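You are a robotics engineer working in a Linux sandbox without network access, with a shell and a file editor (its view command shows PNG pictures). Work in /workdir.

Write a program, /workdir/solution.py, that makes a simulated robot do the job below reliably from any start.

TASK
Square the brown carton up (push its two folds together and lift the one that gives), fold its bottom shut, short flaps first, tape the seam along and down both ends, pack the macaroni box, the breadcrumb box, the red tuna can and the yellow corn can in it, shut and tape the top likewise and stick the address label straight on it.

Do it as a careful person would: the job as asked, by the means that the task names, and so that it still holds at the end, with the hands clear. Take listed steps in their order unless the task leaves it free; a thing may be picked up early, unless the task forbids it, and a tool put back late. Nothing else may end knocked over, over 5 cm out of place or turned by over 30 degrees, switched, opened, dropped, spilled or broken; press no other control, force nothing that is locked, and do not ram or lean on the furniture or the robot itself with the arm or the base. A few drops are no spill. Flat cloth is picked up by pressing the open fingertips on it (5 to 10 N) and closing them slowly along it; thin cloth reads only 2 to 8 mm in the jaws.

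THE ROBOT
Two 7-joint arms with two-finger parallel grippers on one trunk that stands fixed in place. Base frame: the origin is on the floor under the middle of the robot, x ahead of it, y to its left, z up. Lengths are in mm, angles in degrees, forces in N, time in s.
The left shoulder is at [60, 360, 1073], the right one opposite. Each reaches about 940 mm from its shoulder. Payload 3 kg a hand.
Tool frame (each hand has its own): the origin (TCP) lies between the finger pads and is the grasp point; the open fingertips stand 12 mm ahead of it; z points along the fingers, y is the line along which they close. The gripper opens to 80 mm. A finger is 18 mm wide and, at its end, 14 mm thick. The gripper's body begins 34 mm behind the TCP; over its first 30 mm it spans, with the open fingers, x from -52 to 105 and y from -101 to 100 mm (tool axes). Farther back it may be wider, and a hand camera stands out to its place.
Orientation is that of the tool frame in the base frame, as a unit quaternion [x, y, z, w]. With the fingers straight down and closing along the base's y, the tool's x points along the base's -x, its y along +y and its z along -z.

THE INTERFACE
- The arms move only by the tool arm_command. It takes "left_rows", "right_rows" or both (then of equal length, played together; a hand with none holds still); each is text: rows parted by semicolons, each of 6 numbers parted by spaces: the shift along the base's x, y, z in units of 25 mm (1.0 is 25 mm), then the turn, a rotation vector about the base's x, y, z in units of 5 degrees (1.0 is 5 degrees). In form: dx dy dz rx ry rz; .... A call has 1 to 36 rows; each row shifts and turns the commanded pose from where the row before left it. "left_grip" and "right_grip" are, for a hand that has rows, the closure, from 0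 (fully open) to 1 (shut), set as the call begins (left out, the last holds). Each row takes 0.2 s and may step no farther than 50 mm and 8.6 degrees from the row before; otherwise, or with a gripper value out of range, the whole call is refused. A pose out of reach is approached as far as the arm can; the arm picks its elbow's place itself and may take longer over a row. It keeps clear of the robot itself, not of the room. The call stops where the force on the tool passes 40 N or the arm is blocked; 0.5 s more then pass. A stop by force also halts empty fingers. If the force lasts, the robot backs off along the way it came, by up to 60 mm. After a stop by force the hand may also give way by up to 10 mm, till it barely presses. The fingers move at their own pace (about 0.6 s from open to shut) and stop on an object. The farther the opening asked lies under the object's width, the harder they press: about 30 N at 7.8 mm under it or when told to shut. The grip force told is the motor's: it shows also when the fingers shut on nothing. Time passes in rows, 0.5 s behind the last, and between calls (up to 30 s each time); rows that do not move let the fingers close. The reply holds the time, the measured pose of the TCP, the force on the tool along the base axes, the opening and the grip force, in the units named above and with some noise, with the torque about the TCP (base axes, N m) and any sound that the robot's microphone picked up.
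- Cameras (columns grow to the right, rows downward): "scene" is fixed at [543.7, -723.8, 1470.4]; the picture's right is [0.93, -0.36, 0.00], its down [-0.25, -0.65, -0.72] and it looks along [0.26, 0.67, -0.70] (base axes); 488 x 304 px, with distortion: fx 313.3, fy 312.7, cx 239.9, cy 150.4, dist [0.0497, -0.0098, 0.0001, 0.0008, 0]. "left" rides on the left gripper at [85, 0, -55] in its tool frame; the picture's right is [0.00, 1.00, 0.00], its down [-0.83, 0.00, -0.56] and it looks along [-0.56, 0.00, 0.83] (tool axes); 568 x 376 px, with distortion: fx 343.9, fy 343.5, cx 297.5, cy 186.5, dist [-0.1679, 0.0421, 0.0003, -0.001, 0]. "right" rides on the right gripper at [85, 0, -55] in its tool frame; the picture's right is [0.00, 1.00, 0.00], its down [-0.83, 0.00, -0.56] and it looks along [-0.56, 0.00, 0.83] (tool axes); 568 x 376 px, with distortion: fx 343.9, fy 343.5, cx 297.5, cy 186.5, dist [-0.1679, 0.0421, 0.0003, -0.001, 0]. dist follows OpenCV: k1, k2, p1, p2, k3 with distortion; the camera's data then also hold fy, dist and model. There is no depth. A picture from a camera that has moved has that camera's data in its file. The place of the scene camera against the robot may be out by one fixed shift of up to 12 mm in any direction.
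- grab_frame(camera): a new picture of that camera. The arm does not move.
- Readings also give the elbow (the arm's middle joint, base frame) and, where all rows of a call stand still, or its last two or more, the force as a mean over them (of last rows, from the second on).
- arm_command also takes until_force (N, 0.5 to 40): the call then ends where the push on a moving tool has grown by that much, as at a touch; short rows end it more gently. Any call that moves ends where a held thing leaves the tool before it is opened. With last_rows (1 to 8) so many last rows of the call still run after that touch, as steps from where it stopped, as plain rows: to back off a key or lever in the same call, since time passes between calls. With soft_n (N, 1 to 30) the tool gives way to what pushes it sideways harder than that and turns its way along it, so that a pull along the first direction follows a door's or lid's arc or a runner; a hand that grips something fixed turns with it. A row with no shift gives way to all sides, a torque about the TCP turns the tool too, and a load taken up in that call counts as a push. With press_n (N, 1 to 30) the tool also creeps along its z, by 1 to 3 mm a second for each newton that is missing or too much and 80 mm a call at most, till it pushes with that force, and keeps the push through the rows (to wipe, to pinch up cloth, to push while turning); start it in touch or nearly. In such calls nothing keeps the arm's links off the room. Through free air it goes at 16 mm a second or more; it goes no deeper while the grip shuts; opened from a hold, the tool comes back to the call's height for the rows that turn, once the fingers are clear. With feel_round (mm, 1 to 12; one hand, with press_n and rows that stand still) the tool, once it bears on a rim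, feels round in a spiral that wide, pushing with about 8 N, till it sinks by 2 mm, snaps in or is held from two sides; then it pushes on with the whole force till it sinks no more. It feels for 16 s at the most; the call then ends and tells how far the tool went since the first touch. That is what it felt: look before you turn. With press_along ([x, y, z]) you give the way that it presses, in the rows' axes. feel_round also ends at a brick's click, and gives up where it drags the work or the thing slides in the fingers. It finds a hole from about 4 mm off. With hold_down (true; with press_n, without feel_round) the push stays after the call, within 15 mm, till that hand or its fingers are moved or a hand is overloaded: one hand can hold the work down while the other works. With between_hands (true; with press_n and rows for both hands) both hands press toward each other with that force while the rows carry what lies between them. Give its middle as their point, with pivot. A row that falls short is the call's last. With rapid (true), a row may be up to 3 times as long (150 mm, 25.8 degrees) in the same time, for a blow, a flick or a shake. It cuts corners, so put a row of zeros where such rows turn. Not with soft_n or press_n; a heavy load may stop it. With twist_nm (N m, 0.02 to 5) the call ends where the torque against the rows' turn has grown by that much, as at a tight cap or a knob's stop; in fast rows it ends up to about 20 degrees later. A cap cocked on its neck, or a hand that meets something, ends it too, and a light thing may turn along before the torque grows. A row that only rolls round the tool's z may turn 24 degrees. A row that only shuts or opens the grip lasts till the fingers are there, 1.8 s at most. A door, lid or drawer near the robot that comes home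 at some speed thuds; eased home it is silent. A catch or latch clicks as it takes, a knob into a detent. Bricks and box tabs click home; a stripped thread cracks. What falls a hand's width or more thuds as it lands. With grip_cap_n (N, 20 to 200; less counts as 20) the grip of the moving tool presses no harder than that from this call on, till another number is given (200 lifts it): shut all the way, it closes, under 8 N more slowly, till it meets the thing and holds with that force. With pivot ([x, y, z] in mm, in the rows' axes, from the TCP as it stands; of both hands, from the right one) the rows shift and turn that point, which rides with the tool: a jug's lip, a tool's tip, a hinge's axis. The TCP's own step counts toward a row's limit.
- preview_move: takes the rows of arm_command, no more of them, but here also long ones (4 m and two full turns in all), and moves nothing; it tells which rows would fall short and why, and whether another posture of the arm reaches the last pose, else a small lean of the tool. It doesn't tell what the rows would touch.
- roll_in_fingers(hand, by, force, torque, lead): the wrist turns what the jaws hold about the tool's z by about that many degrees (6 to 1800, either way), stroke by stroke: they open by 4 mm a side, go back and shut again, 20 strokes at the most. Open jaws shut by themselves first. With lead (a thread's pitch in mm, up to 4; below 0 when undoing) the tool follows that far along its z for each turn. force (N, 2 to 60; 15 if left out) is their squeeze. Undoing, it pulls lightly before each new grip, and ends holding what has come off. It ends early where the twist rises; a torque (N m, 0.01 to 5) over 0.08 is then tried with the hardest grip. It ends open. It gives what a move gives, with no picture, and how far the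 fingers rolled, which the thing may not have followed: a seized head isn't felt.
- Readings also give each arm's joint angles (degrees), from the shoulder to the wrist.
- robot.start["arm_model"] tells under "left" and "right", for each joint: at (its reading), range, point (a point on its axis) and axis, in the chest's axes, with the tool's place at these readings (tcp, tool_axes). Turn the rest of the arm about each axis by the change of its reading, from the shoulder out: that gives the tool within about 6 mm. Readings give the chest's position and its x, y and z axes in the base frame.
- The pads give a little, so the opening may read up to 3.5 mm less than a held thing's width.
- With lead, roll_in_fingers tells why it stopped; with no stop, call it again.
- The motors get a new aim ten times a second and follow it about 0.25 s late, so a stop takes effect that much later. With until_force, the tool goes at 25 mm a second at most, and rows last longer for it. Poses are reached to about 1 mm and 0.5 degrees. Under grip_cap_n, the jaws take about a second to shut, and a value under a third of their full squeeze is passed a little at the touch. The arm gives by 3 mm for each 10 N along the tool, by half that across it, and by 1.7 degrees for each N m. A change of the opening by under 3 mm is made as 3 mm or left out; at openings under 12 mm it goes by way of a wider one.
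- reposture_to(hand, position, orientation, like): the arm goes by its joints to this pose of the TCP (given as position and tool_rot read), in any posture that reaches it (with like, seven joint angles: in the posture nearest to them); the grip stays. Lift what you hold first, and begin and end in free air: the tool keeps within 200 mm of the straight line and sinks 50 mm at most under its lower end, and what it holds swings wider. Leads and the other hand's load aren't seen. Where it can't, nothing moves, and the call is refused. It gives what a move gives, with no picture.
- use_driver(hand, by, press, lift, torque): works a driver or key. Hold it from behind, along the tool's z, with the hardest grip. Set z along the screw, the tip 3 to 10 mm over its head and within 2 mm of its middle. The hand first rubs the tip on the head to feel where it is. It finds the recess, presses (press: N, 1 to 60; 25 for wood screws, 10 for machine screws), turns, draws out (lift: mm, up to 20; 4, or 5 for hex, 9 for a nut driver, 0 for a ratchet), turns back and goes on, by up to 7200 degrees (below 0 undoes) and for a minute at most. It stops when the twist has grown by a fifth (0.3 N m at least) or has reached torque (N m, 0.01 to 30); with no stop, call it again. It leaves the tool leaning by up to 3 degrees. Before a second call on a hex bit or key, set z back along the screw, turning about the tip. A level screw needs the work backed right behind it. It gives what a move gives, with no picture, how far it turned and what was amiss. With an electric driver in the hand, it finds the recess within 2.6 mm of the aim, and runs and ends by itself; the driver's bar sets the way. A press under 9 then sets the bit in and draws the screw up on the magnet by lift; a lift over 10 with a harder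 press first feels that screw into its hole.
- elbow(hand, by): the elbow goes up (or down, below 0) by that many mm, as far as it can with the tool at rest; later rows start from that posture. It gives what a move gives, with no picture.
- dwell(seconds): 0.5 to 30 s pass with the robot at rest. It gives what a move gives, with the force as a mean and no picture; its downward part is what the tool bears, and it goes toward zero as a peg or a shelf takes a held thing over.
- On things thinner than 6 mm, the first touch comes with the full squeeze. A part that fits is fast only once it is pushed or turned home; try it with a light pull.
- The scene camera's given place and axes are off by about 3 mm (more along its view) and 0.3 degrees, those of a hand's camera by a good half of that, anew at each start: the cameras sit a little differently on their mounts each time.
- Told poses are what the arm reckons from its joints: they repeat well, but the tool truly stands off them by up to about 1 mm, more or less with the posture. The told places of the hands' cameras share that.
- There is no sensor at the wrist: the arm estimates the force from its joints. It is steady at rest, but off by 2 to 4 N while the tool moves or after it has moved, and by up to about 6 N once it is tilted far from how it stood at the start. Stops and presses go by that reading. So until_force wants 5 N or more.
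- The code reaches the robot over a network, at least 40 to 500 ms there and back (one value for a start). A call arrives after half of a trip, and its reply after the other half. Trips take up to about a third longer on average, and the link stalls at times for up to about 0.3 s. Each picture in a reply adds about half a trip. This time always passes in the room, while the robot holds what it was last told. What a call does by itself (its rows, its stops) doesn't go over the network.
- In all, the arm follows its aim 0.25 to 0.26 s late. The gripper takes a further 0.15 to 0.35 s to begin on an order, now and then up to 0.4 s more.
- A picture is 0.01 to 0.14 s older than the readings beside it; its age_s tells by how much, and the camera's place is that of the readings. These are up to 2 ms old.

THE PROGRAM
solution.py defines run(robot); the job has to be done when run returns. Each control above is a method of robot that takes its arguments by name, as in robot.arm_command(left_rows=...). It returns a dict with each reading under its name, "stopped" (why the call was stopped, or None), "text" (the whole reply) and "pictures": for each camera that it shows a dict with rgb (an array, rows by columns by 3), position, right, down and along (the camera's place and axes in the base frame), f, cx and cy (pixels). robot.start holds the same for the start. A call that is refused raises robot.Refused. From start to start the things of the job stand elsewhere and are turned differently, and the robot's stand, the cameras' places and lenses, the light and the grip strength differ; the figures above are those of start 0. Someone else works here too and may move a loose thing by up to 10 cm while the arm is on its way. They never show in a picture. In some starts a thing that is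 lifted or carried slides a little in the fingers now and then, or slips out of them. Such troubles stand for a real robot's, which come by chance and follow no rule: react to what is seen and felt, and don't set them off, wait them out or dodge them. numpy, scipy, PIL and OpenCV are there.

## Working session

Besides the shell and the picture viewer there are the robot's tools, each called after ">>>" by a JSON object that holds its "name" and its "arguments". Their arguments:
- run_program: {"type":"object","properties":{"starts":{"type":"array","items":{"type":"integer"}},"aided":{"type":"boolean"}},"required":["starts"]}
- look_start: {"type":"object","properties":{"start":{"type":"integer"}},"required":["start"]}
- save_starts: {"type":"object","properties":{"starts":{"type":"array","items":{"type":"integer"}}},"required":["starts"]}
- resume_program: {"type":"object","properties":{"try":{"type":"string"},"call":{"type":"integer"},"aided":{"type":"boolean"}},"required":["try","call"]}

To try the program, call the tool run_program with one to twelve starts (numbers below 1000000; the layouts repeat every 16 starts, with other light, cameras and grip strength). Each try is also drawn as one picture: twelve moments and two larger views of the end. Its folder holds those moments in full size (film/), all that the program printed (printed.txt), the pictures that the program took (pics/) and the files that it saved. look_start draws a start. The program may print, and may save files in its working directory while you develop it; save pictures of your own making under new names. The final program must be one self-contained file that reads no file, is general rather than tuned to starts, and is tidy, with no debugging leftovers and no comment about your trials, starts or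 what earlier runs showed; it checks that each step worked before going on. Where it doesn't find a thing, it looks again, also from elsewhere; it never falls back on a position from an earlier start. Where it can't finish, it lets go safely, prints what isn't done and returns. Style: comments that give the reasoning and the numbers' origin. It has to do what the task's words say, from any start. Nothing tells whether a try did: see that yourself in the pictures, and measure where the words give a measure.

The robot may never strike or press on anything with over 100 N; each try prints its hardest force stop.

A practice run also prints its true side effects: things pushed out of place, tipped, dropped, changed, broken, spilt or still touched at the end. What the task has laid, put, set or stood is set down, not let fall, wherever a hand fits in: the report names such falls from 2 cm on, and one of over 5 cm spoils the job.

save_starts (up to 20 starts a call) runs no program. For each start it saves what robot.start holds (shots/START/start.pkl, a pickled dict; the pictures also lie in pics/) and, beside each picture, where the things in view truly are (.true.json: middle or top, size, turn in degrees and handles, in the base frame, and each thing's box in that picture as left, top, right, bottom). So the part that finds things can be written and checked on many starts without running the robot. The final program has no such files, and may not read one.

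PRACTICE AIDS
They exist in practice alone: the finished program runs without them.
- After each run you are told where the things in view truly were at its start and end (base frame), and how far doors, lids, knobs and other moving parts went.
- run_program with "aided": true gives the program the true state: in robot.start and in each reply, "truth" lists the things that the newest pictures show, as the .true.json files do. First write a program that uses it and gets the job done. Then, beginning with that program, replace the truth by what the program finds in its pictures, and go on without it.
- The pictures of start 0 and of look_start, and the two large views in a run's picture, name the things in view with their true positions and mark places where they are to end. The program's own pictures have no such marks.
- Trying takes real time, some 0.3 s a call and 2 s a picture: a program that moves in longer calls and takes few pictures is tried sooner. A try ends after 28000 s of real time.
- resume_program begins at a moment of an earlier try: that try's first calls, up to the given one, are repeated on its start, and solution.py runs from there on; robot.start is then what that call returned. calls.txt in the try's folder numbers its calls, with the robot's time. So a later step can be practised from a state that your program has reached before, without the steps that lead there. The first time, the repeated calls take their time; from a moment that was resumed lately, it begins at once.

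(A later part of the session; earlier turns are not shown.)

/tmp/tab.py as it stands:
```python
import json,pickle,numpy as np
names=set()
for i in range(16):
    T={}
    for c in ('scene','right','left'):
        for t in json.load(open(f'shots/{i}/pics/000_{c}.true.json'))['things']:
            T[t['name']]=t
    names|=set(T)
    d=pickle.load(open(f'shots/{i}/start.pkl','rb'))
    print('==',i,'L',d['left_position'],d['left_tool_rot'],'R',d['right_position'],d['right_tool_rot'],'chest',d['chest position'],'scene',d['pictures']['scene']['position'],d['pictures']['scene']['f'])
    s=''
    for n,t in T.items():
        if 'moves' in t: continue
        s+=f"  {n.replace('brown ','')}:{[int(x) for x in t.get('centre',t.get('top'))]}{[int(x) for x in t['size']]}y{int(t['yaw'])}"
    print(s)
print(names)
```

```bash
cd /workdir && cat src/b_model.py && cat dev/b dev/hooks.py dev/stubs.py
```

```text
# Sizes in mm, measured on the things themselves.
TABLE = 750.0                   # the table top's height
LENGTH, WIDTH, FLAP = 220, 150, 75      # the carton's inside, and the length of its flaps
CARD = 3.4                      # the card's thickness
WALL = 101                      # from hinge to hinge; the short flaps' hinges lie a card's thickness lower
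UPENDED_RIM = TABLE + 177       # the long flaps' hinges while the carton stands on its open top flaps
UPRIGHT_RIM = TABLE + 104.5     # and while it stands on its taped bottom
LABEL = (114, 76)
FEEDER_TOP = TABLE + 75

MACARONI, BREADCRUMBS, TUNA, CORN = 'macaroni box', 'breadcrumb box', 'tuna can', 'corn can'
BOXES, CANS = (BREADCRUMBS, MACARONI), (TUNA, CORN)
SIZES = {MACARONI: (110, 54, 40), BREADCRUMBS: (90, 50, 34), TUNA: (55, 55, 38), CORN: (55, 55, 42)}


class Block(Frame):
    """An upright box or cylinder, with its axes at the middle of its foot."""

    def __init__(self, frame, size, cylinder=False):
        super().__init__(frame.origin, frame.yaw)
        self.size, self.cylinder = size, cylinder

    def at(self, frame):
        return Block(frame, self.size, self.cylinder)

    def outline(self):
        """Points round its foot and its top."""
        length, width, height = self.size
        if self.cylinder:
            ring = [heading(a) * width / 2 for a in range(0, 360, 10)]
        else:
            ring = [vec(*p, 0) * (length, width, 0) for t in np.linspace(-0.5, 0.5, 6)
                    for p in ((t, -0.5), (t, 0.5), (-0.5, t), (0.5, t))]
        return np.vstack([ring, ring + height * Z]) @ self.rot.T + self.origin

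    def distance(self, points):
        """Roughly how far the nearest of these points lies outside it."""
        x, y, z = ((points - self.origin) @ self.rot).T
        length, width, height = self.size
        aside = np.hypot(x, y) - width / 2 if self.cylinder else np.maximum(abs(x) - length / 2, abs(y) - width / 2)
        return np.maximum(aside, abs(z - height / 2) - height / 2).min()

    def grasp(self, camera, lean, roll, depth, along=0):
        """The pose with the fingertips this far below its top, and this far from its middle toward the
        camera's side. What bears is the pads' last 10 mm, whose middle is 7 mm ahead of the TCP."""
        rot = leaning(camera, lean, roll)
        return self.origin + (self.size[2] - depth + 5) * Z + along * heading(camera) - 7 * rot[:, 2], rot


def hand_parts(gap):
    """The hand as boxes: ranges of the tool's x and y, and of the distance behind the fingertips."""
    fingers = [((-9, 9), sorted((s * gap / 2, s * (gap / 2 + thick))), d)
               for s in (-1, 1) for thick, d in ((14, (0, 18)), (24, (25, 46)))]
    body, camera, bracket, wrist = (((-24, 24), (-101, 101), (46, 105)), ((64, 106), (-21, 21), (46, 88)),
                                    ((-52, 31), (-18, 18), (62, 102)), ((-44, 44), (-44, 44), (115, 200)))
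    return fingers + [body, camera, bracket, wrist]


def hand_points(pose, gap):
    """Points through the whole hand, less than 25 mm apart."""
    grids = [np.meshgrid(*(np.linspace(a, b, 2 + int((b - a) / 25)) for a, b in part)) for part in hand_parts(gap)]
    x, y, d = np.hstack([np.reshape(grid, (3, -1)) for grid in grids])
    return np.column_stack([x, y, 12 - d]) @ pose[1].T + pose[0]
#!/usr/bin/env python3
"""b exp.py [run mark]: build solution.py from src/*.py (not z_main) + hooks + experiment"""
import sys,glob,pickle
s=''.join(open(f).read()+'\n\n' for f in sorted(glob.glob('/workdir/src/[a-y]*.py')))+open('/workdir/dev/hooks.py').read()+open('/workdir/dev/stubs.py').read()
if len(sys.argv)>2:
    d=glob.glob('/workdir/runs/%03d_*'%int(sys.argv[2]))[0]; ck=open(d+'/ck_%s.pkl'%sys.argv[3],'rb').read()
    s+='\n_CK=%r\n_MARK=%r\n'%(ck,sys.argv[3])
    for l in open(d+'/log.txt'):
        if l.startswith('MARK '+sys.argv[3]+' '): print(d.split('/')[-1],l.strip())
else: s+='\n_CK=None\n_MARK=None\n'
s+=open('/workdir/dev/'+sys.argv[1]).read()
compile(s,'solution.py','exec'); open('/workdir/solution.py','w').write(s)

import pickle as _pk, time as _time
np.set_printoptions(precision=1, suppress=True, linewidth=220)
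_log=open('log.txt','w'); _T0=_time.time()
def log(*a): print(*a,file=_log,flush=True)
Hands.n=0; Hands.quiet=False
_call=Hands.call
def _c(s,name,**k):
    r=_call(s,name,**k); s.n+=1
    if name=='grab_frame': log(f'#{s.n} pic {k["camera"]}')
    elif name!='arm_command' and 'left_position' in r and 'hand' in k: show(s,k['hand'],name)
    return r
Hands.call=_c
def show(s,h,tag=''):
    l=s.last
    import re
    txt=[x for x in l['text'].split('\n') if not re.match(r'(left|right)_[a-z_ ]+:|chest |t:|stops so far|(left|right) joints allow',x)]
    log(f"#{s.n} t{l['t']:.0f} {h[0]} {tag}",' '.join('%.1f'%v for v in l[h+'_position']),'F',' '.join('%.1f'%v for v in l[h+'_contact_force']),'T',' '.join('%.2f'%v for v in l[h+'_wrist_torque']),'g%.1f'%l[h+'_finger_gap'],'q',' '.join('%d'%x for x in l[h+'_joint angles']),' | '.join(txt).replace('the force on the tool changed by as much as was asked; the commanded pose now lies on the row\'s line, as far along as the tool got','UF')[:400])
_f=Hands.follow
def _fo(s,ways,**k):
    r=_f(s,ways,**k)
    for h,w in ways.items():
        p,rot=s.pose(h); show(s,h,'e%.1f/%.1f'%(np.linalg.norm(p-w[-1][0]),np.linalg.norm(turn_between(rot,w[-1][1]))))
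    return r
Hands.follow=_fo
def truth(s,*keys):
    o=[]
    for t in s.last.get('truth',[]):
        n=t['name']
        if any(k in n for k in keys or ['']) and 'inside' not in n:
            n=n.replace('brown carton ','').replace(' flap','').replace('bottom','b').replace(' top',' t').replace(' wall',' W')
            o.append(f"{n} {t['now']:.0f}" + (f"@{[int(x) for x in t['centre']]}" if ' W' in n else '') if 'now' in t else f"{n} {[int(x) for x in t['centre']]} y{t['yaw']:.0f} t{t['tilt']}")
    if o: log('   TRUTH','; '.join(sorted(o)))
def pic(s,cam,*keys):
    p=s.look(cam); truth(s,*(keys or ['carton'])); return p
def mark(s,name,state=None):
    log('MARK',name,'call',s.n,'real %.0f'%(_time.time()-_T0))
    _pk.dump((s.n,s.aim,state),open('ck_%s.pkl'%name,'wb'))
def restore(s):
    s.n,s.aim,state=_pk.loads(_CK); return state
def tv(s,name):
    for t in s.last.get('truth',[]):
        if t['name']=='brown carton '+name or t['name']==name: return t

# ---- truth in place of sight
TRUTH={}
_look=Hands.look
def _lk(s,cam):
    p=_look(s,cam)
    for t in s.last.get('truth',[]): TRUTH[t['name']]=t
    truth(s,*TKEYS)
    return p
Hands.look=_lk
TKEYS=['carton',' box',' can']
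TN={MACARONI:'macaroni box',BREADCRUMBS:'breadcrumb box',TUNA:'red tuna can',CORN:'yellow corn can'}
def t_table(views): return 548., TRUTH['label feeder']['centre'][1]+110 if 'label feeder' in TRUTH else 200
def t_flat(views,guess=None):
    t=TRUTH['brown carton']; return Frame((t['centre'][0],t['centre'][1],TABLE),t['yaw']+90).moved(0,-75,0)
def t_goods(views,name,guess=None):
    t=TRUTH[TN[name]]; return Block(Frame(vec(*t['centre'])-Z*SIZES[name][2]/2,t['yaw']),SIZES[name],name in CANS)
def t_gun(views,guess=None):
    t=TRUTH['red tape gun']; return Frame(t['handles'][0],t['yaw'])
def t_label(views,guess=None):
    t=TRUTH['address label']; return Frame(t['centre'],t['yaw']+90).moved(-57,0,0)
def t_carton(views,guess,flaps):
    g=lambda n: np.array(TRUTH[n]['centre'],float)
    t=TRUTH['brown carton']; f=g('brown carton')
    yaw=guess.yaw+wrapped(t['yaw']-guess.yaw,180); n=heading(yaw+90); n=n*np.sign(n@(guess.origin-f))
    c=f+76.7*n
    if 'brown carton back wall' in TRUTH and np.linalg.norm(g('brown carton back wall')-f-153.4*n)<15: c=(f+g('brown carton back wall'))/2
    return Frame((c[0],c[1],guess.origin[2]),yaw)
for _n in ('table','flat','goods','gun','label','carton'):
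    if 'see_'+_n not in globals(): globals()['see_'+_n]=globals()['t_'+_n]

def play(robot,until=None):
    job=Job(robot); first=0
    if _CK:
        first,state,tr=restore(job.hands); job.__dict__.update(_pk.loads(state)); TRUTH.update(tr)
    for i,(name,step) in enumerate(job.steps()):
        if i<first: continue
        log('STEP',i,name)
        try: step()
        except Exception as e:
            import traceback; log(traceback.format_exc()[-900:]); print('FAILED',name,e); break
        mark(job.hands,'s%d'%(i+1),(i+1,_pk.dumps({k:v for k,v in job.__dict__.items() if k!='hands'}),TRUTH))
        if i==until: break
    return job
```

```bash
cd /workdir && head -c 29000 src/j_job.py
```

```text
def on_flap(angle, radius, off=CARD):
    """The point on a flap's outer face, as (outward, up) from its hinge; angle is 0 upright, 90 shut."""
    return off * cosd(angle) - radius * sind(angle), off * sind(angle) + radius * cosd(angle)


def from_side(frame, hand, x, out, up, pitch, edge=-1, yaw=0):
    """The hand comes from its own side, camera on top, with the fingers pitch degrees under the level.
    out is counted from the frame toward that side."""
    return frame.tip((x, SIDE[hand] * out, up), yaw - 90 * SIDE[hand], 90 - pitch, edge=edge)


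def away(pose, by, aside):
    """On the way back from a grasp: along the fingers, and a share of that to the left."""
    return shifted(backed(pose, by), aside * by * Y)


class Job:
    """The steps of the job, and what is known of the table."""

    def __init__(self, robot):
        self.hands = Hands(robot)
        self.things = {}            # Blocks by name: the goods, and what else a hand has to keep off
        self.near_edge = self.left_edge = None
        self.flat = None            # the middle of the flat carton
        self.work = None            # where the carton is worked on: the middle of its foot
        self.carton = None          # the squared carton: the middle of its rim, x along the seam
        self.gun = self.label = None

    def steps(self):
        return [('find the things', self.survey),
                ('make room for the carton', self.make_room),
                ('square the carton up', self.square_up),
                ('stand it bottom up', self.upend),
                ('fold the short bottom flaps', self.crease_short_flaps),
                ('turn its seam toward the robot', self.swing_round),
                ('shut the bottom', self.shut_bottom),
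                ('tape the bottom', self.tape),
                ('stand it upright', self.stand_upright),
                ('open its top wide', self.open_top),
                ('pack the macaroni box', self.pack_macaroni),
                ('pack the breadcrumb box', self.pack_breadcrumbs),
                ('pack the tuna can', self.pack_tuna),
                ('pack the corn can', self.pack_corn),
                ('shut the top', self.shut_top),
                ('tape the top', self.tape),
                ('stick the label on', self.stick_label)]

    # Looking

    def survey(self):
        """Find everything from high over the table."""
        hands = self.hands
        hands.travel({L: (vec(590, 130, 1130), leaning(180)), R: (vec(590, -380, 1130), leaning(180))}, 1130,
                     gaps={L: 80, R: 80})
        views = [hands.look(L), hands.look(R)]
        self.near_edge, self.left_edge = see_table(views)
        self.set_flat(see_flat(views))
        for name in SIZES:
            self.things[name] = see_goods(views, name)
        self.gun, self.label = see_gun(views), see_label(views)
        self.things['gun'] = Block(self.gun.moved(93, -15, -29), (310, 60, 58))
        self.things['tape roll'] = Block(self.gun.moved(131, 26, -29), (110, 110, 58), cylinder=True)
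        self.things['feeder'] = Block(self.label.moved(72, 0, -75), (145, 120, 76))

    def set_flat(self, flat):
        self.flat = flat
        self.things['carton'] = Block(flat, (2 * FLAP + WALL, LENGTH + WIDTH, 12))

    def view(self, target, along, tilt, distance):
        """The pose from which the hand's camera looks at the target, along an azimuth and tilted from
        straight down. The camera itself is set at 34 degrees to the fingers."""
        rot = leaning(along + 180, 34 - tilt)
        return target - distance * (heading(along) * sind(tilt) - Z * cosd(tilt)) - rot @ vec(85, 0, -55), rot

    def look_at_carton(self, which=(L, R)):
        target = self.carton.point(10, 0, -45)
        self.hands.travel({h: self.view(target, -45 * SIDE[h], 40, 460) for h in which}, self.carton.origin[2] + 170,
                          gaps={h: 80 for h in which})
        return [self.hands.look(h) for h in which]

    def check_carton(self, flaps, which=(L, R)):
        """Measure where the carton stands."""
        self.carton = see_carton(self.look_at_carton(which), self.carton, flaps)

    def park(self, hand):
        return vec(520, self.work.origin[1] + 340 * SIDE[hand], 1100), leaning(180)

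    def travel_alone(self, hand, pose, over, gap=None):
        """One hand goes to work while the other gets out of its way."""
        other = L if hand == R else R
        self.hands.travel({hand: pose, other: self.park(other)}, over, gaps=None if gap is None else {hand: gap})

    # Moving the goods

    def clearance(self, points, but):
        return min(thing.distance(points) for name, thing in self.things.items() if name not in but)

    def fits(self, hand, pose, gap, but, aside=0):
        """Whether the hand gets down to this pose and away again, with a few mm to spare."""
        for p in (pose, away(pose, 30, aside), away(pose, 90, aside), shifted(away(pose, 90, aside), 50 * Z)):
            points = hand_points(p, gap)
            if points[:, 2].min() < TABLE + 2 or self.clearance(points, but) < 3:
                return False
        return self.hands.reaches(hand, shifted(pose, 3 * unit(pose[0] - SHOULDER[hand])))

    def pick(self, hand, name, choose, over, aside=0):
        """Take a thing. choose() gives the grasp for where it lies, as Block.grasp takes it."""
        hands = self.hands
        gap = SIZES[name][1] + 16
        for _ in range(5):
            grasp = choose()
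            thing = self.things[name]
            self.travel_alone(hand, away(thing.grasp(*grasp), 90, aside), over, gap=80)
            # Someone may have moved it meanwhile, so the last look counts.
            seen = self.things[name] = see_goods([hands.look(hand)], name, thing)
            turned = 0 if seen.cylinder else wrapped(seen.yaw - thing.yaw, 180)
            if np.linalg.norm(seen.origin - thing.origin) > 8 or abs(turned) > 8:
                continue
            grasp = (grasp[0] + turned, *grasp[1:])
            pose = seen.grasp(*grasp)
            hands.move(hand, away(pose, 35, aside), gap=gap)
            if not hands.meets(hand, pose) and -5 < hands.grip(hand, 0) - SIZES[name][1] < 12:
                hands.move(hand, shifted(pose, 8 * Z), shifted(away(pose, 80, aside), 8 * Z), step=20)
                return grasp
            hands.grip(hand, 80)
            hands.move(hand, away(pose, 90, aside))
        raise Trouble('could not take hold of the ' + name)

    def set_down(self, hand, name, thing, pose, over):
        hands = self.hands
        hands.travel({hand: shifted(pose, 25 * Z)}, over)
        hands.meets(hand, pose, force=7)
        hands.grip(hand, SIZES[name][1] + 14)
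        hands.move(hand, backed(hands.aim[hand], 70), step=25)
        self.things[name] = thing

    def shift_goods(self, hand, name, spots):
        """Move a thing to the first of these places that the hand can take it to."""
        gap, depth = SIZES[name][1] + 16, SIZES[name][2] / 2 - 1
        plan = []

        def ways(thing, cameras):
            # Leaning and rolling add to the reach, but rolled pads lie askew on the thing.
            options = [(camera, lean, roll, depth) for camera in cameras for lean in (0, 12, 24, 35)
                       for roll in ((0,) if thing.cylinder else (0, -5, 5, -10, 10, -15, 15))]
            return sorted(options, key=lambda grasp: grasp[1] + 8 * abs(grasp[2]))

        def sides(thing):
            return (90, 120, 60, 150, 30, 180, 0, -30, 210) if thing.cylinder else (thing.yaw, thing.yaw + 180)

        def choose():
            for _ in range(4):
                thing = self.things[name]
                for grasp in ways(thing, sides(thing)):
                    if self.fits(hand, thing.grasp(*grasp), gap, [name]):
                        for goal in map(thing.at, spots):
                            for camera in sides(goal):
                                pose = goal.grasp(camera, *grasp[1:])
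                                if self.fits(hand, pose, gap, [name]):
                                    plan[:] = goal, pose
                                    return grasp
                self.pull_nearer(name, hand)
            raise Trouble('found no way to move the ' + name)

        self.pick(hand, name, choose, TABLE + 150)
        self.set_down(hand, name, *plan, TABLE + 150)

    def pull_nearer(self, name, to_hand):
        """Slide a thing that can't be gripped toward a shoulder, with the fingertips on its top: card
        holds to them better than to the table. Leaning by 45 degrees, the hand reaches farthest."""
        hands, thing = self.hands, self.things[name]

        def on_top(hand, by, up=0):
            reach = Frame(thing.origin + by, azimuth(thing.origin - SHOULDER[hand]))
            return reach.tip((-4, 0, thing.size[2] + up), 0, 45, edge=-1)

        moves = [heading(a) * length for a in range(0, 360, 15) for length in (20, 35, 50, 65)]
        moves = [by for by in moves if all(self.clearance(thing.outline() + by * t, [name]) > 8 for t in (0.6, 1))]
        moves.sort(key=lambda by: np.linalg.norm(thing.origin + by - SHOULDER[to_hand]))
        able = [h for h in (to_hand, L, R) if hands.reaches(h, on_top(h, 0, -3))]
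        by = next((by for by in moves if able and hands.reaches(able[0], on_top(able[0], by, -3))), None)
        if by is None:
            raise Trouble('the %s is out of reach' % name)
        hand = able[0]
        self.travel_alone(hand, backed(on_top(hand, 0), 90), TABLE + 150, gap=80)
        seen = see_goods([hands.look(hand)], name, thing)
        if np.linalg.norm(seen.origin - thing.origin) < 8:
            hands.move(hand, on_top(hand, 0, 12), gap=0)
            # Aimed 3 mm too low, the arm presses with about 6 N.
            hands.move(hand, on_top(hand, 0, -3), on_top(hand, by, -3), step=6)
            hands.move(hand, on_top(hand, by, 20), backed(on_top(hand, by, 20), 70), step=25)
            hands.grip(hand, 80)
            seen = see_goods([hands.look(hand)], name, thing.at(Frame(thing.origin + by, thing.yaw)))
        self.things[name] = seen

    def make_room(self):
        """Bring the flat carton to where both hands reach all round it, and the goods to where they
        can still be taken once the carton stands in front of them."""
        # The left fold stays put in squaring; with it farther right, the left hand would not reach
        # down into the carton. The flaps end just over the table's edge, where a hand can get low.
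        fold = max(self.flat.origin[1] + 185, -70)
        self.work = Frame((self.near_edge + 120, fold - LENGTH / 2, TABLE))
        for name in sorted(CANS, key=lambda name: -self.things[name].origin[1]):
            if self.in_the_way(self.things[name], fold, 80) or not self.hands.reaches(L, self.things[name].grasp(90, 0, 0, 12)):
                self.shift_goods(L, name, self.can_spots(name, fold))
        self.line_up(min([fold] + [self.things[name].outline()[:, 1].min() - 10 for name in BOXES
                                   if self.things[name].origin[0] < self.work.origin[0] + 150]))
        # Behind the right end of the flat carton there is room for one box only, so they are stacked.
        self.shift_goods(R, BREADCRUMBS, [self.work.moved(160, y, 0, 90) for y in (-145, -155, -165)])
        self.shift_goods(R, MACARONI, [self.things[BREADCRUMBS].moved(0, 0, SIZES[BREADCRUMBS][2])])
        self.line_up(fold)

    def in_the_way(self, can, fold, room):
        """Whether a can stands close to the left fold, or under the camera of the hand that pushes there."""
        x, y = can.origin[:2] - (self.work.origin[0] - 8, fold)
        return y < room or (y < 155 and abs(x) < 52)

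    def can_spots(self, name, fold):
        """Free places left of the carton, the farthest from it first, up to 130 mm."""
        spots = [Frame((x, y, TABLE)) for x in self.near_edge + np.arange(40, 220, 15)
                 for y in np.arange(self.left_edge - 33, fold + 60, -12)]
        spots = [spot for spot in spots if not self.in_the_way(spot, fold, 60)
                 and self.clearance(spot.point(0, 0, 20)[None], [name, 'carton']) > 55]
        return sorted(spots, key=lambda spot: 4 * abs(spot.origin[1] - fold - 130) + spot.origin[0])[:12]

    def line_up(self, fold):
        """Slide the flat carton, by two fingertips on its middle, until its left fold lies at this y."""
        hands = self.hands
        goal = Frame((self.work.origin[0], fold - 185, TABLE))
        for _ in range(4):
            self.travel_alone(R, self.view(self.flat.point(25, 0, 0), 0, 25, 370), TABLE + 150, gap=80)
            self.set_flat(see_flat([hands.look(R)], self.flat))
            if np.linalg.norm(self.flat.origin - goal.origin) < 5 and abs(self.flat.yaw) < 2:
                return
            hands.travel({R: self.flat.tip((0, 0, 30), 180)}, TABLE + 100)
            if not hands.meets(R, self.flat.tip((0, 0, 0), 180), force=6):
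                raise Trouble('did not feel the flat carton')
            press = hands.aim[R][0][2] - 12 - TABLE - 5
            pulled = Frame((goal.origin[0], self.flat.origin[1], TABLE))
            hands.move(R, *(f.tip((0, 0, press), 180) for f in (self.flat, pulled, goal)), step=15, swing=3)
            hands.shift(R, 30 * Z)
            self.set_flat(goal)
        raise Trouble('the flat carton would not be lined up')

    # Setting the carton up

    def square_up(self):
        """Push the folds together and lift the right one, which gives; then bend the carton well past
        square, since the creases spring back by a third."""
        hands = self.hands
        fold = self.flat.moved(0, 185, 0)

        def left(push, up=0):
            return fold.tip((-8, -push, 1.1 + up), 90, -1.5, edge=-1)

        def right(angle, push, up=0):
            """On the right fold, which swings round the far end of the lower long wall; past square,
            the fingertips come to lie on the short wall, 135 mm from its foot."""
            radius = WIDTH if angle <= 90 else 135
            out, high = -radius * cosd(angle), radius * (sind(angle) - 1) + WIDTH
            return fold.tip((0, out - LENGTH + push, 3.8 + high + up), 90, edge=1)

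        hands.travel({L: left(-7, 60), R: right(2, -7, 60)}, TABLE + 150, gaps={L: 48, R: 48})
        hands.follow({L: [left(-7, 4)], R: [right(2, -7, 4)]})
        # 14 mm too far on each side, the arms press with 25 N, enough for the fingertips to lift by.
        hands.follow({L: [left(-7), left(14)], R: [right(2, -7), right(2, 14)]}, step=4)
        angles = [*range(4, 25, 2), *range(27, 62, 3)]
        pushes = np.interp(angles, [8, 25, 40], [14, 3, 0])
        hands.follow({L: [left(push) for push in pushes], R: [right(*a) for a in zip(angles, pushes)]}, step=10)
        hands.wait(3)
        hands.move(R, *(right(angle, -7) for angle in range(54, 10, -6)))

        # It now stays ajar. The left fingers go in from the table's edge and hold the lowest flap down.
        def pin(x, up):
            return fold.tip((x, -WIDTH, up), 180, -60, edge=1)

        hands.travel({L: pin(-156, 7.5)}, TABLE + 120, gaps={L: 60})
        hands.move(L, pin(-112, 6.5), step=10)
        hands.move(L, pin(-112, -2.5), step=3)
        hands.move(R, *(right(angle, 0) for angle in range(21, 142, 6)), step=20)
        hands.wait(10)
        hands.move(R, *(right(angle, -5) for angle in range(141, 70, -8)))
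        hands.move(L, pin(-112, 6.5), pin(-165, 7.5), step=20)
        self.carton = fold.moved(2, -111, WIDTH + 2 * CARD)

    def quarter_turn(self, start, half, grip, roll, goal):
        """Clamp the carton between the fingertips of both hands and tip it forward by 90 degrees.

        start and goal lie under its middle, half is half its size, grip is (x, z) from its middle and
        roll is the hands' turn at the start, chosen so that they stay over the things on the table.
        """
        hands = self.hands

        def poses(angle, out, lift=0):
            share = angle / 90
            foot = Frame(start.origin + share * (goal.origin - start.origin), start.yaw * (1 - share))
            middle = foot.point(0, 0, lift + half[0] * sind(angle) + half[2] * cosd(angle))
            both = {}
            for h in (L, R):
                rot = foot.rot @ turn(Y, angle + roll) @ leaning(-90 * SIDE[h], 65)
                touch = middle + foot.rot @ turn(Y, angle) @ vec(grip[0], SIDE[h] * (half[1] + out), grip[1])
                both[h] = touch - 12 * rot[:, 2] - 9 * rot[:, 0], rot
            return both

        def follow(*stages, **options):
            hands.follow({h: [poses(*stage)[h] for stage in stages] for h in (L, R)}, **options)

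        hands.travel(poses(0, 40), TABLE + 260, gaps={L: 36, R: 36})
        follow((0, 12))
        # Aimed 4 mm into the carton, each hand presses with about 6 N; it weighs 1 N.
        follow((0, -4), step=5)
        follow(*((angle, -4, 15) for angle in range(0, 91, 6)), step=20)
        follow((90, -4), step=5)
        follow((90, 40), step=10)
        hands.travel({h: (hands.aim[h][0], leaning(-90 * SIDE[h], 65)) for h in (L, R)}, TABLE + 120)

    def upend(self):
        goal = self.work.moved(-18, 0, 0)
        self.look_at_carton()
        self.quarter_turn(self.carton.moved(0, 0, -WIDTH - 2 * CARD),
                          (FLAP + WALL / 2 + 1, LENGTH / 2 + CARD, WIDTH / 2 + CARD), (-12, 42), -38, goal)
        self.carton = goal.moved(0, 0, UPENDED_RIM - TABLE, -90)

    def crease_short_flaps(self):
        """Fold both short flaps in at once, so that the light carton isn't pushed away, and hold them
        past shut until the creases have set. The hands' bodies stay outside the upright long flaps."""
        self.check_carton('open')
        hands, hinges = self.hands, self.carton.moved(0, 0, -CARD, 90)

        def poses(inward, up, pitch):
            return {h: from_side(hinges, h, 0, LENGTH / 2 - inward, up, pitch) for h in (L, R)}

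        def follow(*stages, **options):
            hands.follow({h: [poses(*stage)[h] for stage in stages] for h in (L, R)}, **options)

        hands.travel(poses(-40, 45, 22), TABLE + 300, gaps={L: 50, R: 50})
        follow((-15, 45, 22))
        follow((-4, 45, 22), (12, 44, 22), (24, 38, 22), (26, 20, 25), (24, 4, 28), (21, -9, 32), (19, -12, 35),
               (17, -17, 40), step=6)
        hands.wait(20)
        follow((20, 30, 30), (-30, 50, 30), step=15)

    def swing_round(self):
        """Turn the carton by its near long flap, so that the hands can come at both long flaps from the
        sides and the gun can run along the seam toward the robot."""
        self.check_carton('creased')
        hands, start = self.hands, self.carton

        def on_near_flap(share, up=53):
            middle = start.origin + share * (self.work.origin - start.origin) * (1, 1, 0)
            return Frame(middle, start.yaw * (1 - share)).tip((0, -77, up - 12), 180)

        self.travel_alone(R, on_near_flap(0, 113), TABLE + 320, gap=30)
        hands.move(R, on_near_flap(0))
        if hands.grip(R, 0) < 1:
            raise Trouble('missed the long flap')
        hands.move(R, *(on_near_flap(share) for share in np.linspace(0, 1, 16)))
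        hands.grip(R, 30)
        hands.move(R, on_near_flap(1, 113))
        self.carton = self.work.moved(0, 0, UPENDED_RIM - TABLE)

    def spread_long_flaps(self, angle):
        """Bend both long flaps outward, out of the hands' way; a good half of the angle stays."""
        hands = self.hands

        def poses(out, up):
            return {h: self.carton.tip((0, SIDE[h] * (WIDTH / 2 + out), up), 90 * SIDE[h], -8, edge=1) for h in (L, R)}

        def follow(*stages, **options):
            hands.follow({h: [poses(*stage)[h] for stage in stages] for h in (L, R)}, **options)

        hands.travel(poses(70, 130), self.carton.origin[2] + 140, gaps={L: 50, R: 50})
        follow((-10, 100), (-10, 58))
        follow(*(on_flap(-a, 58, 0) for a in np.linspace(5, angle, 8)), step=8)
        hands.wait(3)
        follow(*(on_flap(-a, 58, -6) for a in (60, 40, 20)), (30, 120))

    def shut_bottom(self):
        self.check_carton('creased')
        self.spread_long_flaps(65)
        self.check_carton('spread')
        self.shut_long_flaps(-42)

    def shut_long_flaps(self, spread):
        """Fold the long flaps over the short ones. The left hand is left holding both down."""
        hands, carton = self.hands, self.carton

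        def push(hand, x, angle, off=CARD):
            """On a long flap's outer face. The fingertips don't slide on card, so they follow its arc;
            the hand steepens as the flap sinks, and then bears with its lower edge."""
            pitch = np.interp(angle, [45, 85], [15, 36])
            edge = 1 if angle < pitch else -1
            out, up = on_flap(angle, 61 + 9 * edge, off)
            return from_side(carton, hand, x, WIDTH / 2 + out, up, pitch, edge)

        def hold(angle, up=0):
            """Across the seam at the near end, with one finger on each long flap."""
            out, high = on_flap(angle, 55)
            return from_side(carton, L, -70, WIDTH / 2 + out - 20, high + up, 40, yaw=40)

        # The open right fingers keep both short flaps down until the left long flap is over them.
        hands.travel({L: from_side(carton, L, -45, 175, 60, 15), R: from_side(carton, R, 0, 3, 130, 55)},
                     carton.origin[2] + 150, gaps={L: 80, R: 80})
        hands.follow({L: [push(L, -45, spread, 15)], R: [from_side(carton, R, 0, 3, 55, 55)]})
        hands.move(R, from_side(carton, R, 0, 3, -13, 55), step=10)
        hands.move(L, *(push(L, -45, angle) for angle in range(spread + 2, 53, 5)), step=8)
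        hands.move(R, from_side(carton, R, 0, 12, 40, 55), from_side(carton, R, 0, 22, 120, 55), step=20)
        hands.move(L, *(push(L, -45, angle) for angle in range(55, 101, 5)), step=8)
        hands.move(R, from_side(carton, R, 70, 170, 130, 30), push(R, 70, spread, 15), gap=0)
        hands.move(R, *(push(R, 70, angle) for angle in [*range(spread + 2, 95, 5), 95]), step=10)
        hands.move(L, *(push(L, -45, angle) for angle in range(90, 44, -9)), push(L, -45, 45, 25), step=15)
        hands.move(L, hold(45, 30), gap=62)
        hands.move(L, *(hold(angle) for angle in range(45, 91, 5)), hold(90, -12), step=8)
        hands.move(R, from_side(carton, R, 70, 26, 30, 36), from_side(carton, R, 70, 120, 80, 30), step=20)

    # Taping

    def tape(self):
        """Run the gun up the far end, along the seam and down the near end, while the left hand holds."""
        hands = self.hands
        self.check_carton('shut', [R])
        carton = self.carton

        def on_handle(up):
            return self.gun.point(48, 0, up), leaning(self.gun.yaw + 180)

        def roller(x, up, tilt):
            """The gun's roller (12 mm in radius) over the seam, with the handle tilted up from the level
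            toward the robot. As the gun is held, the roller is at (-188, -34, 0) in the tool's axes."""
            rot = carton.rot @ turn(Y, tilt - 90) @ leaning(90, 90)
            return carton.point(x, 0, up) - rot @ vec(-188, -34, 0), rot

        def roll(*stages, **options):
            hands.move(R, *(roller(*stage) for stage in stages), **options)

        over = carton.origin[2] + 150
        hands.travel({R: self.view(self.gun.point(80, 0, 0), self.gun.yaw, 30, 300)}, over, gaps={R: 80})
        self.gun = see_gun([hands.look(R)], self.gun)
        hands.travel({R: on_handle(40)}, TABLE + 150, gaps={R: 60})
        if hands.meets(R, on_handle(0)) or not 18 < hands.grip(R, 0) < 26:
            raise Trouble('missed the tape gun')
        hands.move(R, on_handle(150), step=25)
        hands.travel({R: roller(150, 40, 80)}, over)
        roll((140, -60, 86))
        hands.heard = ''
        roll((125, -60, 86), (113, -60, 86), step=5)
        roll((113, 3, 86), *((110 + 3 * cosd(a), 3 + 8 * sind(a), 86) for a in (30, 60, 90)), (70, 10.5, 80), step=6)
        # The tape now holds the far end, and the left hand makes way for the gun.
        hands.move(L, from_side(carton, L, -70, 0, 30, 40, yaw=40), from_side(carton, L, -50, 60, 30, 22),
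                   from_side(carton, L, -10, 55, 20, 22), gap=80)
        hands.move(L, from_side(carton, L, -10, 55, -8, 22), step=6)
        roll((-20, 10.5, 70), (-106, 11, 50), step=12)
        roll(*((-112 - 11 * sind(a), 2 + 11 * cosd(a), 50 - a / 6) for a in (20, 45, 70, 90)),
             (-123, -8, 30), (-120, -15, 25), (-120, -65, 25), step=6, swing=4)
        roll((-150, -65, 25), (-205, -55, 45), (-205, 100, 60), step=20)
        heard = hands.heard
        hands.travel({R: on_handle(20)}, over)
        hands.meets(R, on_handle(0), force=7)
        hands.grip(R, 60)
        hands.shift(R, 150 * Z)
        hands.move(L, from_side(carton, L, -10, 60, 30, 22), from_side(carton, L, -10, 130, 60, 22))
        if 'snap' not in heard:
            raise Trouble('the tape was not heard to tear off')

    def stand_upright(self):
        self.check_carton('shut')
        half = vec(LENGTH / 2 + CARD, WIDTH / 2 + CARD, (UPENDED_RIM + CARD - TABLE) / 2)
        between = self.work.moved(-25, 0, 0)
        self.quarter_turn(self.carton.moved(0, 0, TABLE - UPENDED_RIM), half, (-30, 60), -55, between)
        self.quarter_turn(between, half[::-1], (-3, 42), -90, self.work)
        self.carton = self.work.moved(0, 0, UPRIGHT_RIM - TABLE)

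    # Packing

    def open_top(self):
        self.check_carton('open')
        self.spread_long_flaps(85)

    def measure_open_carton(self):
        self.check_carton('wide')
        self.things['carton'] = Block(self.carton.moved(0, 0, -WALL - CARD), (LENGTH + 10, WIDTH + 8, WALL + FLAP))
        for up in (15, 30, 45):
            self.things['flaps %d' % up] = Block(self.carton.moved(0, 0, up - 8), (LENGTH, WIDTH + 2.4 * up, 20))

    def take(self, hand, name, lean, depth, along, aside=0):
        """Pick a thing up the way that it has to be held inside the carton."""
        def choose():
            thing = self.things[name]
            cameras = range(0, 360, 15) if thing.cylinder else (thing.yaw, thing.yaw + 180)
            for roll in (0, -4, 4, -8, 8):
                for camera in sorted(cameras, key=lambda camera: abs(wrapped(camera + 90 * SIDE[hand]))):
                    grasp = camera, lean, roll, depth, along
                    if self.fits(hand, thing.grasp(*grasp), SIZES[name][1] + 16, [name], aside):
                        return grasp
            raise Trouble('found no way to take the ' + name)

        self.pick(hand, name, choose, UPRIGHT_RIM + 150, aside)
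        del self.things[name]

    def inside(self, hand, lean, y):
        """Poses in the carton, by the fingertips' x and height and by their roll toward its far end."""
        return lambda x, up, roll=0: self.carton.tip((x, y, up), -90 * SIDE[hand], lean, SIDE[hand] * roll)

    def enter(self, hand, at):
        """The hand's body is only 18 mm shorter than the carton, so it goes in rolled, one end after the
        other, each well clear of its flap's edge."""
        self.hands.travel({hand: at(14, 125, 12)}, UPRIGHT_RIM + 150)
        self.hands.move(hand, at(14, 70, 12), step=20)
        if self.hands.meets(hand, at(14, 45, 12), at(3, 35, 12), at(3, 5, 12), at(0, -10, 0)):
            raise Trouble('the hand did not get into the carton')

    def leave(self, hand, at):
        self.hands.move(hand, at(0, -10), at(0, 60), at(0, 130), step=15)

    def pack_macaroni(self):
        """The hand only reaches the carton's middle, and its camera needs it to lean. Rolled, it stands
        the box on an edge farther along, so that it comes to lie on the inner flap; the opening fingers
        then push it to the far end."""
        hands = self.hands
        self.measure_open_carton()
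        self.take(R, MACARONI, 33, 12, 15)
        at = self.inside(R, 33, 30)
        self.enter(R, at)
        hands.meets(R, at(12, -40, 12), at(23, -58, 22), at(24, -65, 22), force=12)
        hands.grip(R, 80)
        hands.move(R, at(20, -45, 18), at(0, -40, 0), step=8)
        hands.move(R, at(-10, -48, -8), gap=0, step=4)
        hands.meets(R, at(-10, -66, -8), at(0, -68, 0), force=12)
        hands.grip(R, 80)
        hands.grip(R, 60)
        self.leave(R, at)

    def pack_breadcrumbs(self):
        hands = self.hands
        self.measure_open_carton()
        self.take(R, BREADCRUMBS, 33, 11, 22)
        at = self.inside(R, 33, 30)
        self.enter(R, at)
        hands.meets(R, at(-3, -77), force=12)
        hands.grip(R, 62)
        self.leave(R, at)

    def pack_can(self, name, lean, y):
        """The cans go on the breadcrumb box; lower down, the hand could not set them side by side."""
        hands = self.hands
        self.measure_open_carton()
        self.take(L, name, lean, 12, 0, aside=0.5)
        at = self.inside(L, lean, y - 5 * sind(lean))
        self.enter(L,
```

```bash
cd /workdir && tail -c +29001 src/j_job.py; cat dev/dry.py; cat dev/tab.py; python3 dev/tab.py
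```

```text
 at)
        hands.meets(L, at(-3, SIZES[BREADCRUMBS][2] + SIZES[name][2] - WALL - 12), force=12)
        hands.grip(L, 68)
        self.leave(L, at)

    def pack_tuna(self):
        self.pack_can(TUNA, 28, -27)

    def pack_corn(self):
        self.pack_can(CORN, 0, 37)

    def shut_top(self):
        """The goods now weigh the carton down, so one hand can crease the short flaps in turn."""
        hands = self.hands
        self.measure_open_carton()

        def push(end, angle, off=CARD):
            out, up = on_flap(angle, 60, off)
            roll = np.interp(angle, [0, 45], [-10, 0]) if end > 0 else 0      # adds to the reach
            return self.carton.tip((end * (LENGTH / 2 + out + 14), -5, up - CARD), 90, 35, roll, edge=-1)

        self.travel_alone(R, shifted(push(1, 0, 12), 40 * Z), UPRIGHT_RIM + 150, gap=0)
        for end in (1, -1):
            hands.move(R, shifted(push(end, 0, 12), 40 * Z), push(end, 0, 12))
            hands.move(R, *(push(end, angle) for angle in range(0, 111, 5)), step=10)
            hands.wait(15)
            hands.move(R, *(push(end, angle, 10) for angle in range(100, 30, -12)), shifted(push(end, 30, 10), 45 * Z))
        self.check_carton('spread')
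        self.shut_long_flaps(-57)

    # The label

    def stick_label(self):
        """Pinch the label's free end, peel it off, and lay it along the seam on the left half of the top."""
        hands = self.hands
        self.check_carton('shut')
        top = self.carton.moved(0, 35, CARD)

        def pinch(frame, x, up):
            """The jaws one over the other, pointing 42 degrees down: the body then clears the table."""
            return frame.tip((x, 0, up), 90, 0, -48)

        def swung(angle, radius):
            """Round the label's far edge, which touches first and stays put."""
            return pinch(top, LABEL[0] / 2 - radius * cosd(angle), radius * sind(angle))

        def dab(x, up):
            return from_side(top, R, x, 0, up, 38)

        self.travel_alone(L, self.view(self.label.point(50, 0, 0), self.label.yaw, 38, 260), UPRIGHT_RIM + 120, gap=80)
        self.label = see_label([hands.look(L)], self.label)
        hands.travel({L: pinch(self.label, -20, 10)}, UPRIGHT_RIM + 100, gaps={L: 40})
        hands.move(L, pinch(self.label, 15, 2), step=10)
        # The pinch tilts the stiff free end into line with the fingers, so the hand rises as they shut.
        hands.grip(L, 18)
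        hands.move(L, pinch(self.label, 16, 14), step=4)
        hands.grip(L, 0)
        hands.move(L, pinch(self.label, 15, 18), pinch(self.label, -5, 42), step=6)
        hands.move(L, pinch(self.label, -85, 100), step=10)
        hands.travel({L: swung(52, 115)}, UPRIGHT_RIM + 130)
        hands.move(L, swung(52, 104), swung(40, 103.5), swung(25, 102.5), swung(11, 99), step=5)
        hands.travel({R: dab(42, 25)}, UPRIGHT_RIM + 120, gaps={R: 0})
        hands.move(R, dab(42, -5), step=6)
        hands.grip(L, 12)
        hands.move(L, backed(hands.aim[L], 30), step=3)
        hands.move(L, backed(hands.aim[L], 90))
        hands.travel({L: self.park(L)}, UPRIGHT_RIM + 120)
        for last, x in ((42, 0), (0, -40)):
            hands.move(R, dab(last, 40), dab(x, 40))
            hands.move(R, dab(x, -5), step=8)
        hands.move(R, dab(-40, 40))
        self.check_carton('shut')
"""kinematic dry run of the job over layouts: reach and clearance"""
import sys,glob,json,pickle,os
os.chdir('/workdir')
src=''.join(open(f).read()+'\n' for f in sorted(glob.glob('src/[a-y]*.py')))
exec(src)
np.set_printoptions(precision=0,suppress=True,linewidth=200)
from scipy.spatial import cKDTree
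TN={MACARONI:'macaroni box',BREADCRUMBS:'breadcrumb box',TUNA:'red tuna can',CORN:'yellow corn can'}
EDGE=[255,91,250,335,36,150,235,70,320,200,135,235,55,175,195,135]
def layout(s):
    if os.path.exists('dev/layouts.json'): return json.load(open('dev/layouts.json'))[str(s)]
    T={}
    for f in glob.glob(f'shots/{s}/pics/*.true.json'):
        d=json.load(open(f)); d=d if isinstance(d,list) else d.get('things',d)
        for t in d: T[t['name']]=t
    T.setdefault('brown carton',{'centre':[723,{4:-322,9:-215,14:-218}.get(s,0),752],'yaw':-90})
    y=T['brown carton']['centre'][1]
    T.setdefault('address label',{'centre':[848,y+270,825],'yaw':-90})
    T.setdefault('red tape gun',{'handles':[[658,y-405,779]],'yaw':10})
    return T
class Fake:
    def __init__(s,start):
        s.start=start; s.arms={h:Arm(start,h) for h in (L,R)}; s.q={h:s.arms[h].at.copy() for h in (L,R)}
        s.p={h:(np.array(start[h+'_position']),Rotation.from_quat(start[h+'_tool_rot']).as_matrix()) for h in (L,R)}
        s.g={L:80,R:80}; s.t=0; s.notes={}; s.job=None; s.calls=0; s.pics=0
    def note(s,k,v,extra=''):
        f=sys._getframe(); names=[]
        while f:
            if 'self' in f.f_locals and isinstance(f.f_locals['self'],Job) and not f.f_code.co_name.startswith('<'): names.append('%s:%d'%(f.f_code.co_name,f.f_lineno))
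            f=f.f_back
        k=(names[-1].split(':')[0]+'/'+names[0] if names else '',k)
        if k not in s.notes or v<s.notes[k][0]: s.notes[k]=(v,extra)
    def reply(s,stop=None):
        r={'stopped':stop,'text':'heard: snap rip','t':s.t,'pictures':{L:None,R:None}}; s.calls+=1
        for h in (L,R):
            r[h+'_position']=s.p[h][0]; r[h+'_tool_rot']=Rotation.from_matrix(s.p[h][1]).as_quat(); r[h+'_finger_gap']=s.g[h]; r[h+'_joint angles']=s.q[h]; r[h+'_contact_force']=[0,0,0]
        return r
    def grab_frame(s,camera): s.pics+=1; return s.reply()
    def dwell(s,seconds): s.t+=seconds; return s.reply()
    def arm_command(s,**k):
        rows={h:[np.array(r.split(),float) for r in k[h+'_rows'].split(';')] for h in (L,R) if h+'_rows' in k}
        s.t+=0.9
        for h in rows:
            if h+'_grip' in k:
                s.g[h]=80*(1-k[h+'_grip'])
                if s.g[h]==0:
                    s.g[h]=3
                    for n,t in s.job.things.items():
                        if n in SIZES and np.linalg.norm(t.point(0,0,t.size[2])-s.p[h][0])<32: s.g[h]=t.size[1]
                    if np.linalg.norm(s.job.gun.point(48,0,0)-s.p[h][0])<20: s.g[h]=22
        for i in range(len(next(iter(rows.values())))):
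            s.t+=max(0.2,max(np.linalg.norm(rows[h][i][:3]) for h in rows)) if 'until_force' in k else 0.2
            for h in rows:
                r=rows[h][i]; assert np.linalg.norm(r[:3])<=2 and np.linalg.norm(r[3:])*5<=8.6
                s.p[h]=(s.p[h][0]+r[:3]*25,Rotation.from_rotvec(np.radians(r[3:]*5)).as_matrix()@s.p[h][1])
                q=s.q[h].copy(); q[2]+=0.15*(10-q[2]); q[0]+=0.1*(-SIDE[h]*azimuth(s.p[h][0]-SHOULDER[h])-q[0])
                s.q[h],e=s.arms[h].solve(*s.p[h],q)
                if e>1: s.note('IK '+h,-e,'%s q%s'%(s.p[h][0],s.q[h]))
                P=hand_points(s.p[h],s.g[h])
                for n,t in s.job.things.items():
                    if n=='carton' or n.startswith('flaps'): continue
                    if np.linalg.norm(t.point(0,0,t.size[2])-s.p[h][0])<(60 if n in SIZES else 110) and (n in SIZES or (n,h) in (('gun',R),('feeder',L)) and s.step in('tape the bottom','tape the top','stick the label on')): continue
                    if n in('gun','tape roll') and s.g[h]==22: continue
                    d=t.distance(P)
                    if d<4: s.note('%s near %s'%(h,n),d,'%s'%s.p[h][0])
            if np.linalg.norm(s.p[L][0]-s.p[R][0])<300:
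                d=cKDTree(hand_points(s.p[L],s.g[L])).query(hand_points(s.p[R],s.g[R]))[0].min()
                if d<20 and s.step not in ('shut the bottom','shut the top','stick the label on') or d<3: s.note('hands',d,'%s %s'%(s.p[L][0],s.p[R][0]))
        if k.get('until_force')==6: s.p[R]=(s.p[R][0]+Z*12,s.p[R][1]); return s.reply('touch')
        return s.reply()
for s in map(int,sys.argv[1:] or range(16)):
    T=layout(s)
    def see_table(v): return 548.,EDGE[s]
    def see_flat(v,g=None):
        t=T['brown carton']; return g or Frame((t['centre'][0],t['centre'][1],TABLE),t['yaw']+90).moved(0,-75,0)
    def see_goods(v,n,g=None):
        t=T[TN[n]]; return g or Block(Frame(vec(*t['centre'])-Z*SIZES[n][2]/2,t['yaw']),SIZES[n],n in CANS)
    def see_gun(v,g=None): t=T['red tape gun']; return g or Frame(t['handles'][0],t['yaw'])
    def see_label(v,g=None): t=T['address label']; return g or Frame(t['centre'],t['yaw']+90).moved(-57,0,0)
    def see_carton(v,g,f): return g
    f=Fake(pickle.load(open(f'shots/{s}/start.pkl','rb'))); job=f.job=Job(f); acts=[]
    def wrap(n):
        o=getattr(job,n)
        def w(*a,**k):
            r=o(*a,**k); acts.append('%s %s'%(n[:4],a[1][:4] if n=='pick' else a[0][:4])+(' %s'%np.array(r) if r else ' >%s'%job.things[a[0]].origin[:2])); return r
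        setattr(job,n,w)
    wrap('pick'); wrap('pull_nearer')
    for name,step in job.steps():
        f.step=name
        try: step()
        except Trouble as e: print('  FAILED',name,e); break
    print('layout',s,'t%.0f'%f.t,f.calls,f.pics,'work',job.work.origin[:2],'; '.join(acts))
    for k,(v,x) in f.notes.items(): print('    ',*k,'%.0f'%v,x)
import sys; sys.path.insert(0,'dev')
from cam import *
ims=[]
for s in range(16):
    c=load(f'shots/{s}/pics/000_scene.png')
    im=ortho(c,[0,0,750],[0,-1,0],[1,0,0],(-450,800),(430,1100),s=0.29,grid=0)
    for h in ('left','right'):
        c=load(f'shots/{s}/pics/000_{h}.png'); i2=ortho(c,[0,0,750],[0,-1,0],[1,0,0],(-450,800),(430,1100),s=0.29,grid=0)
        m=(i2.sum(2)>0)&(im.sum(2)==0); im[m]=i2[m]
    for x in (500,600,700,800,900): cv2.line(im,(0,int((1100-x)*.29)),(12,int((1100-x)*.29)),(0,255,255),1)
    cv2.line(im,(0,int((1100-555)*.29)),(im.shape[1],int((1100-555)*.29)),(0,255,255),1)
    for y in (300,0,-300,-600): cv2.line(im,(int((450-y)*.29),im.shape[0]-25),(int((450-y)*.29),im.shape[0]),(0,255,255),1)
    cv2.putText(im,str(s),(3,14),0,0.5,(0,255,255),1); ims.append(im)
cv2.imwrite('/tmp/m.png',np.vstack([np.hstack(ims[i:i+4]) for i in range(0,16,4)]))
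```

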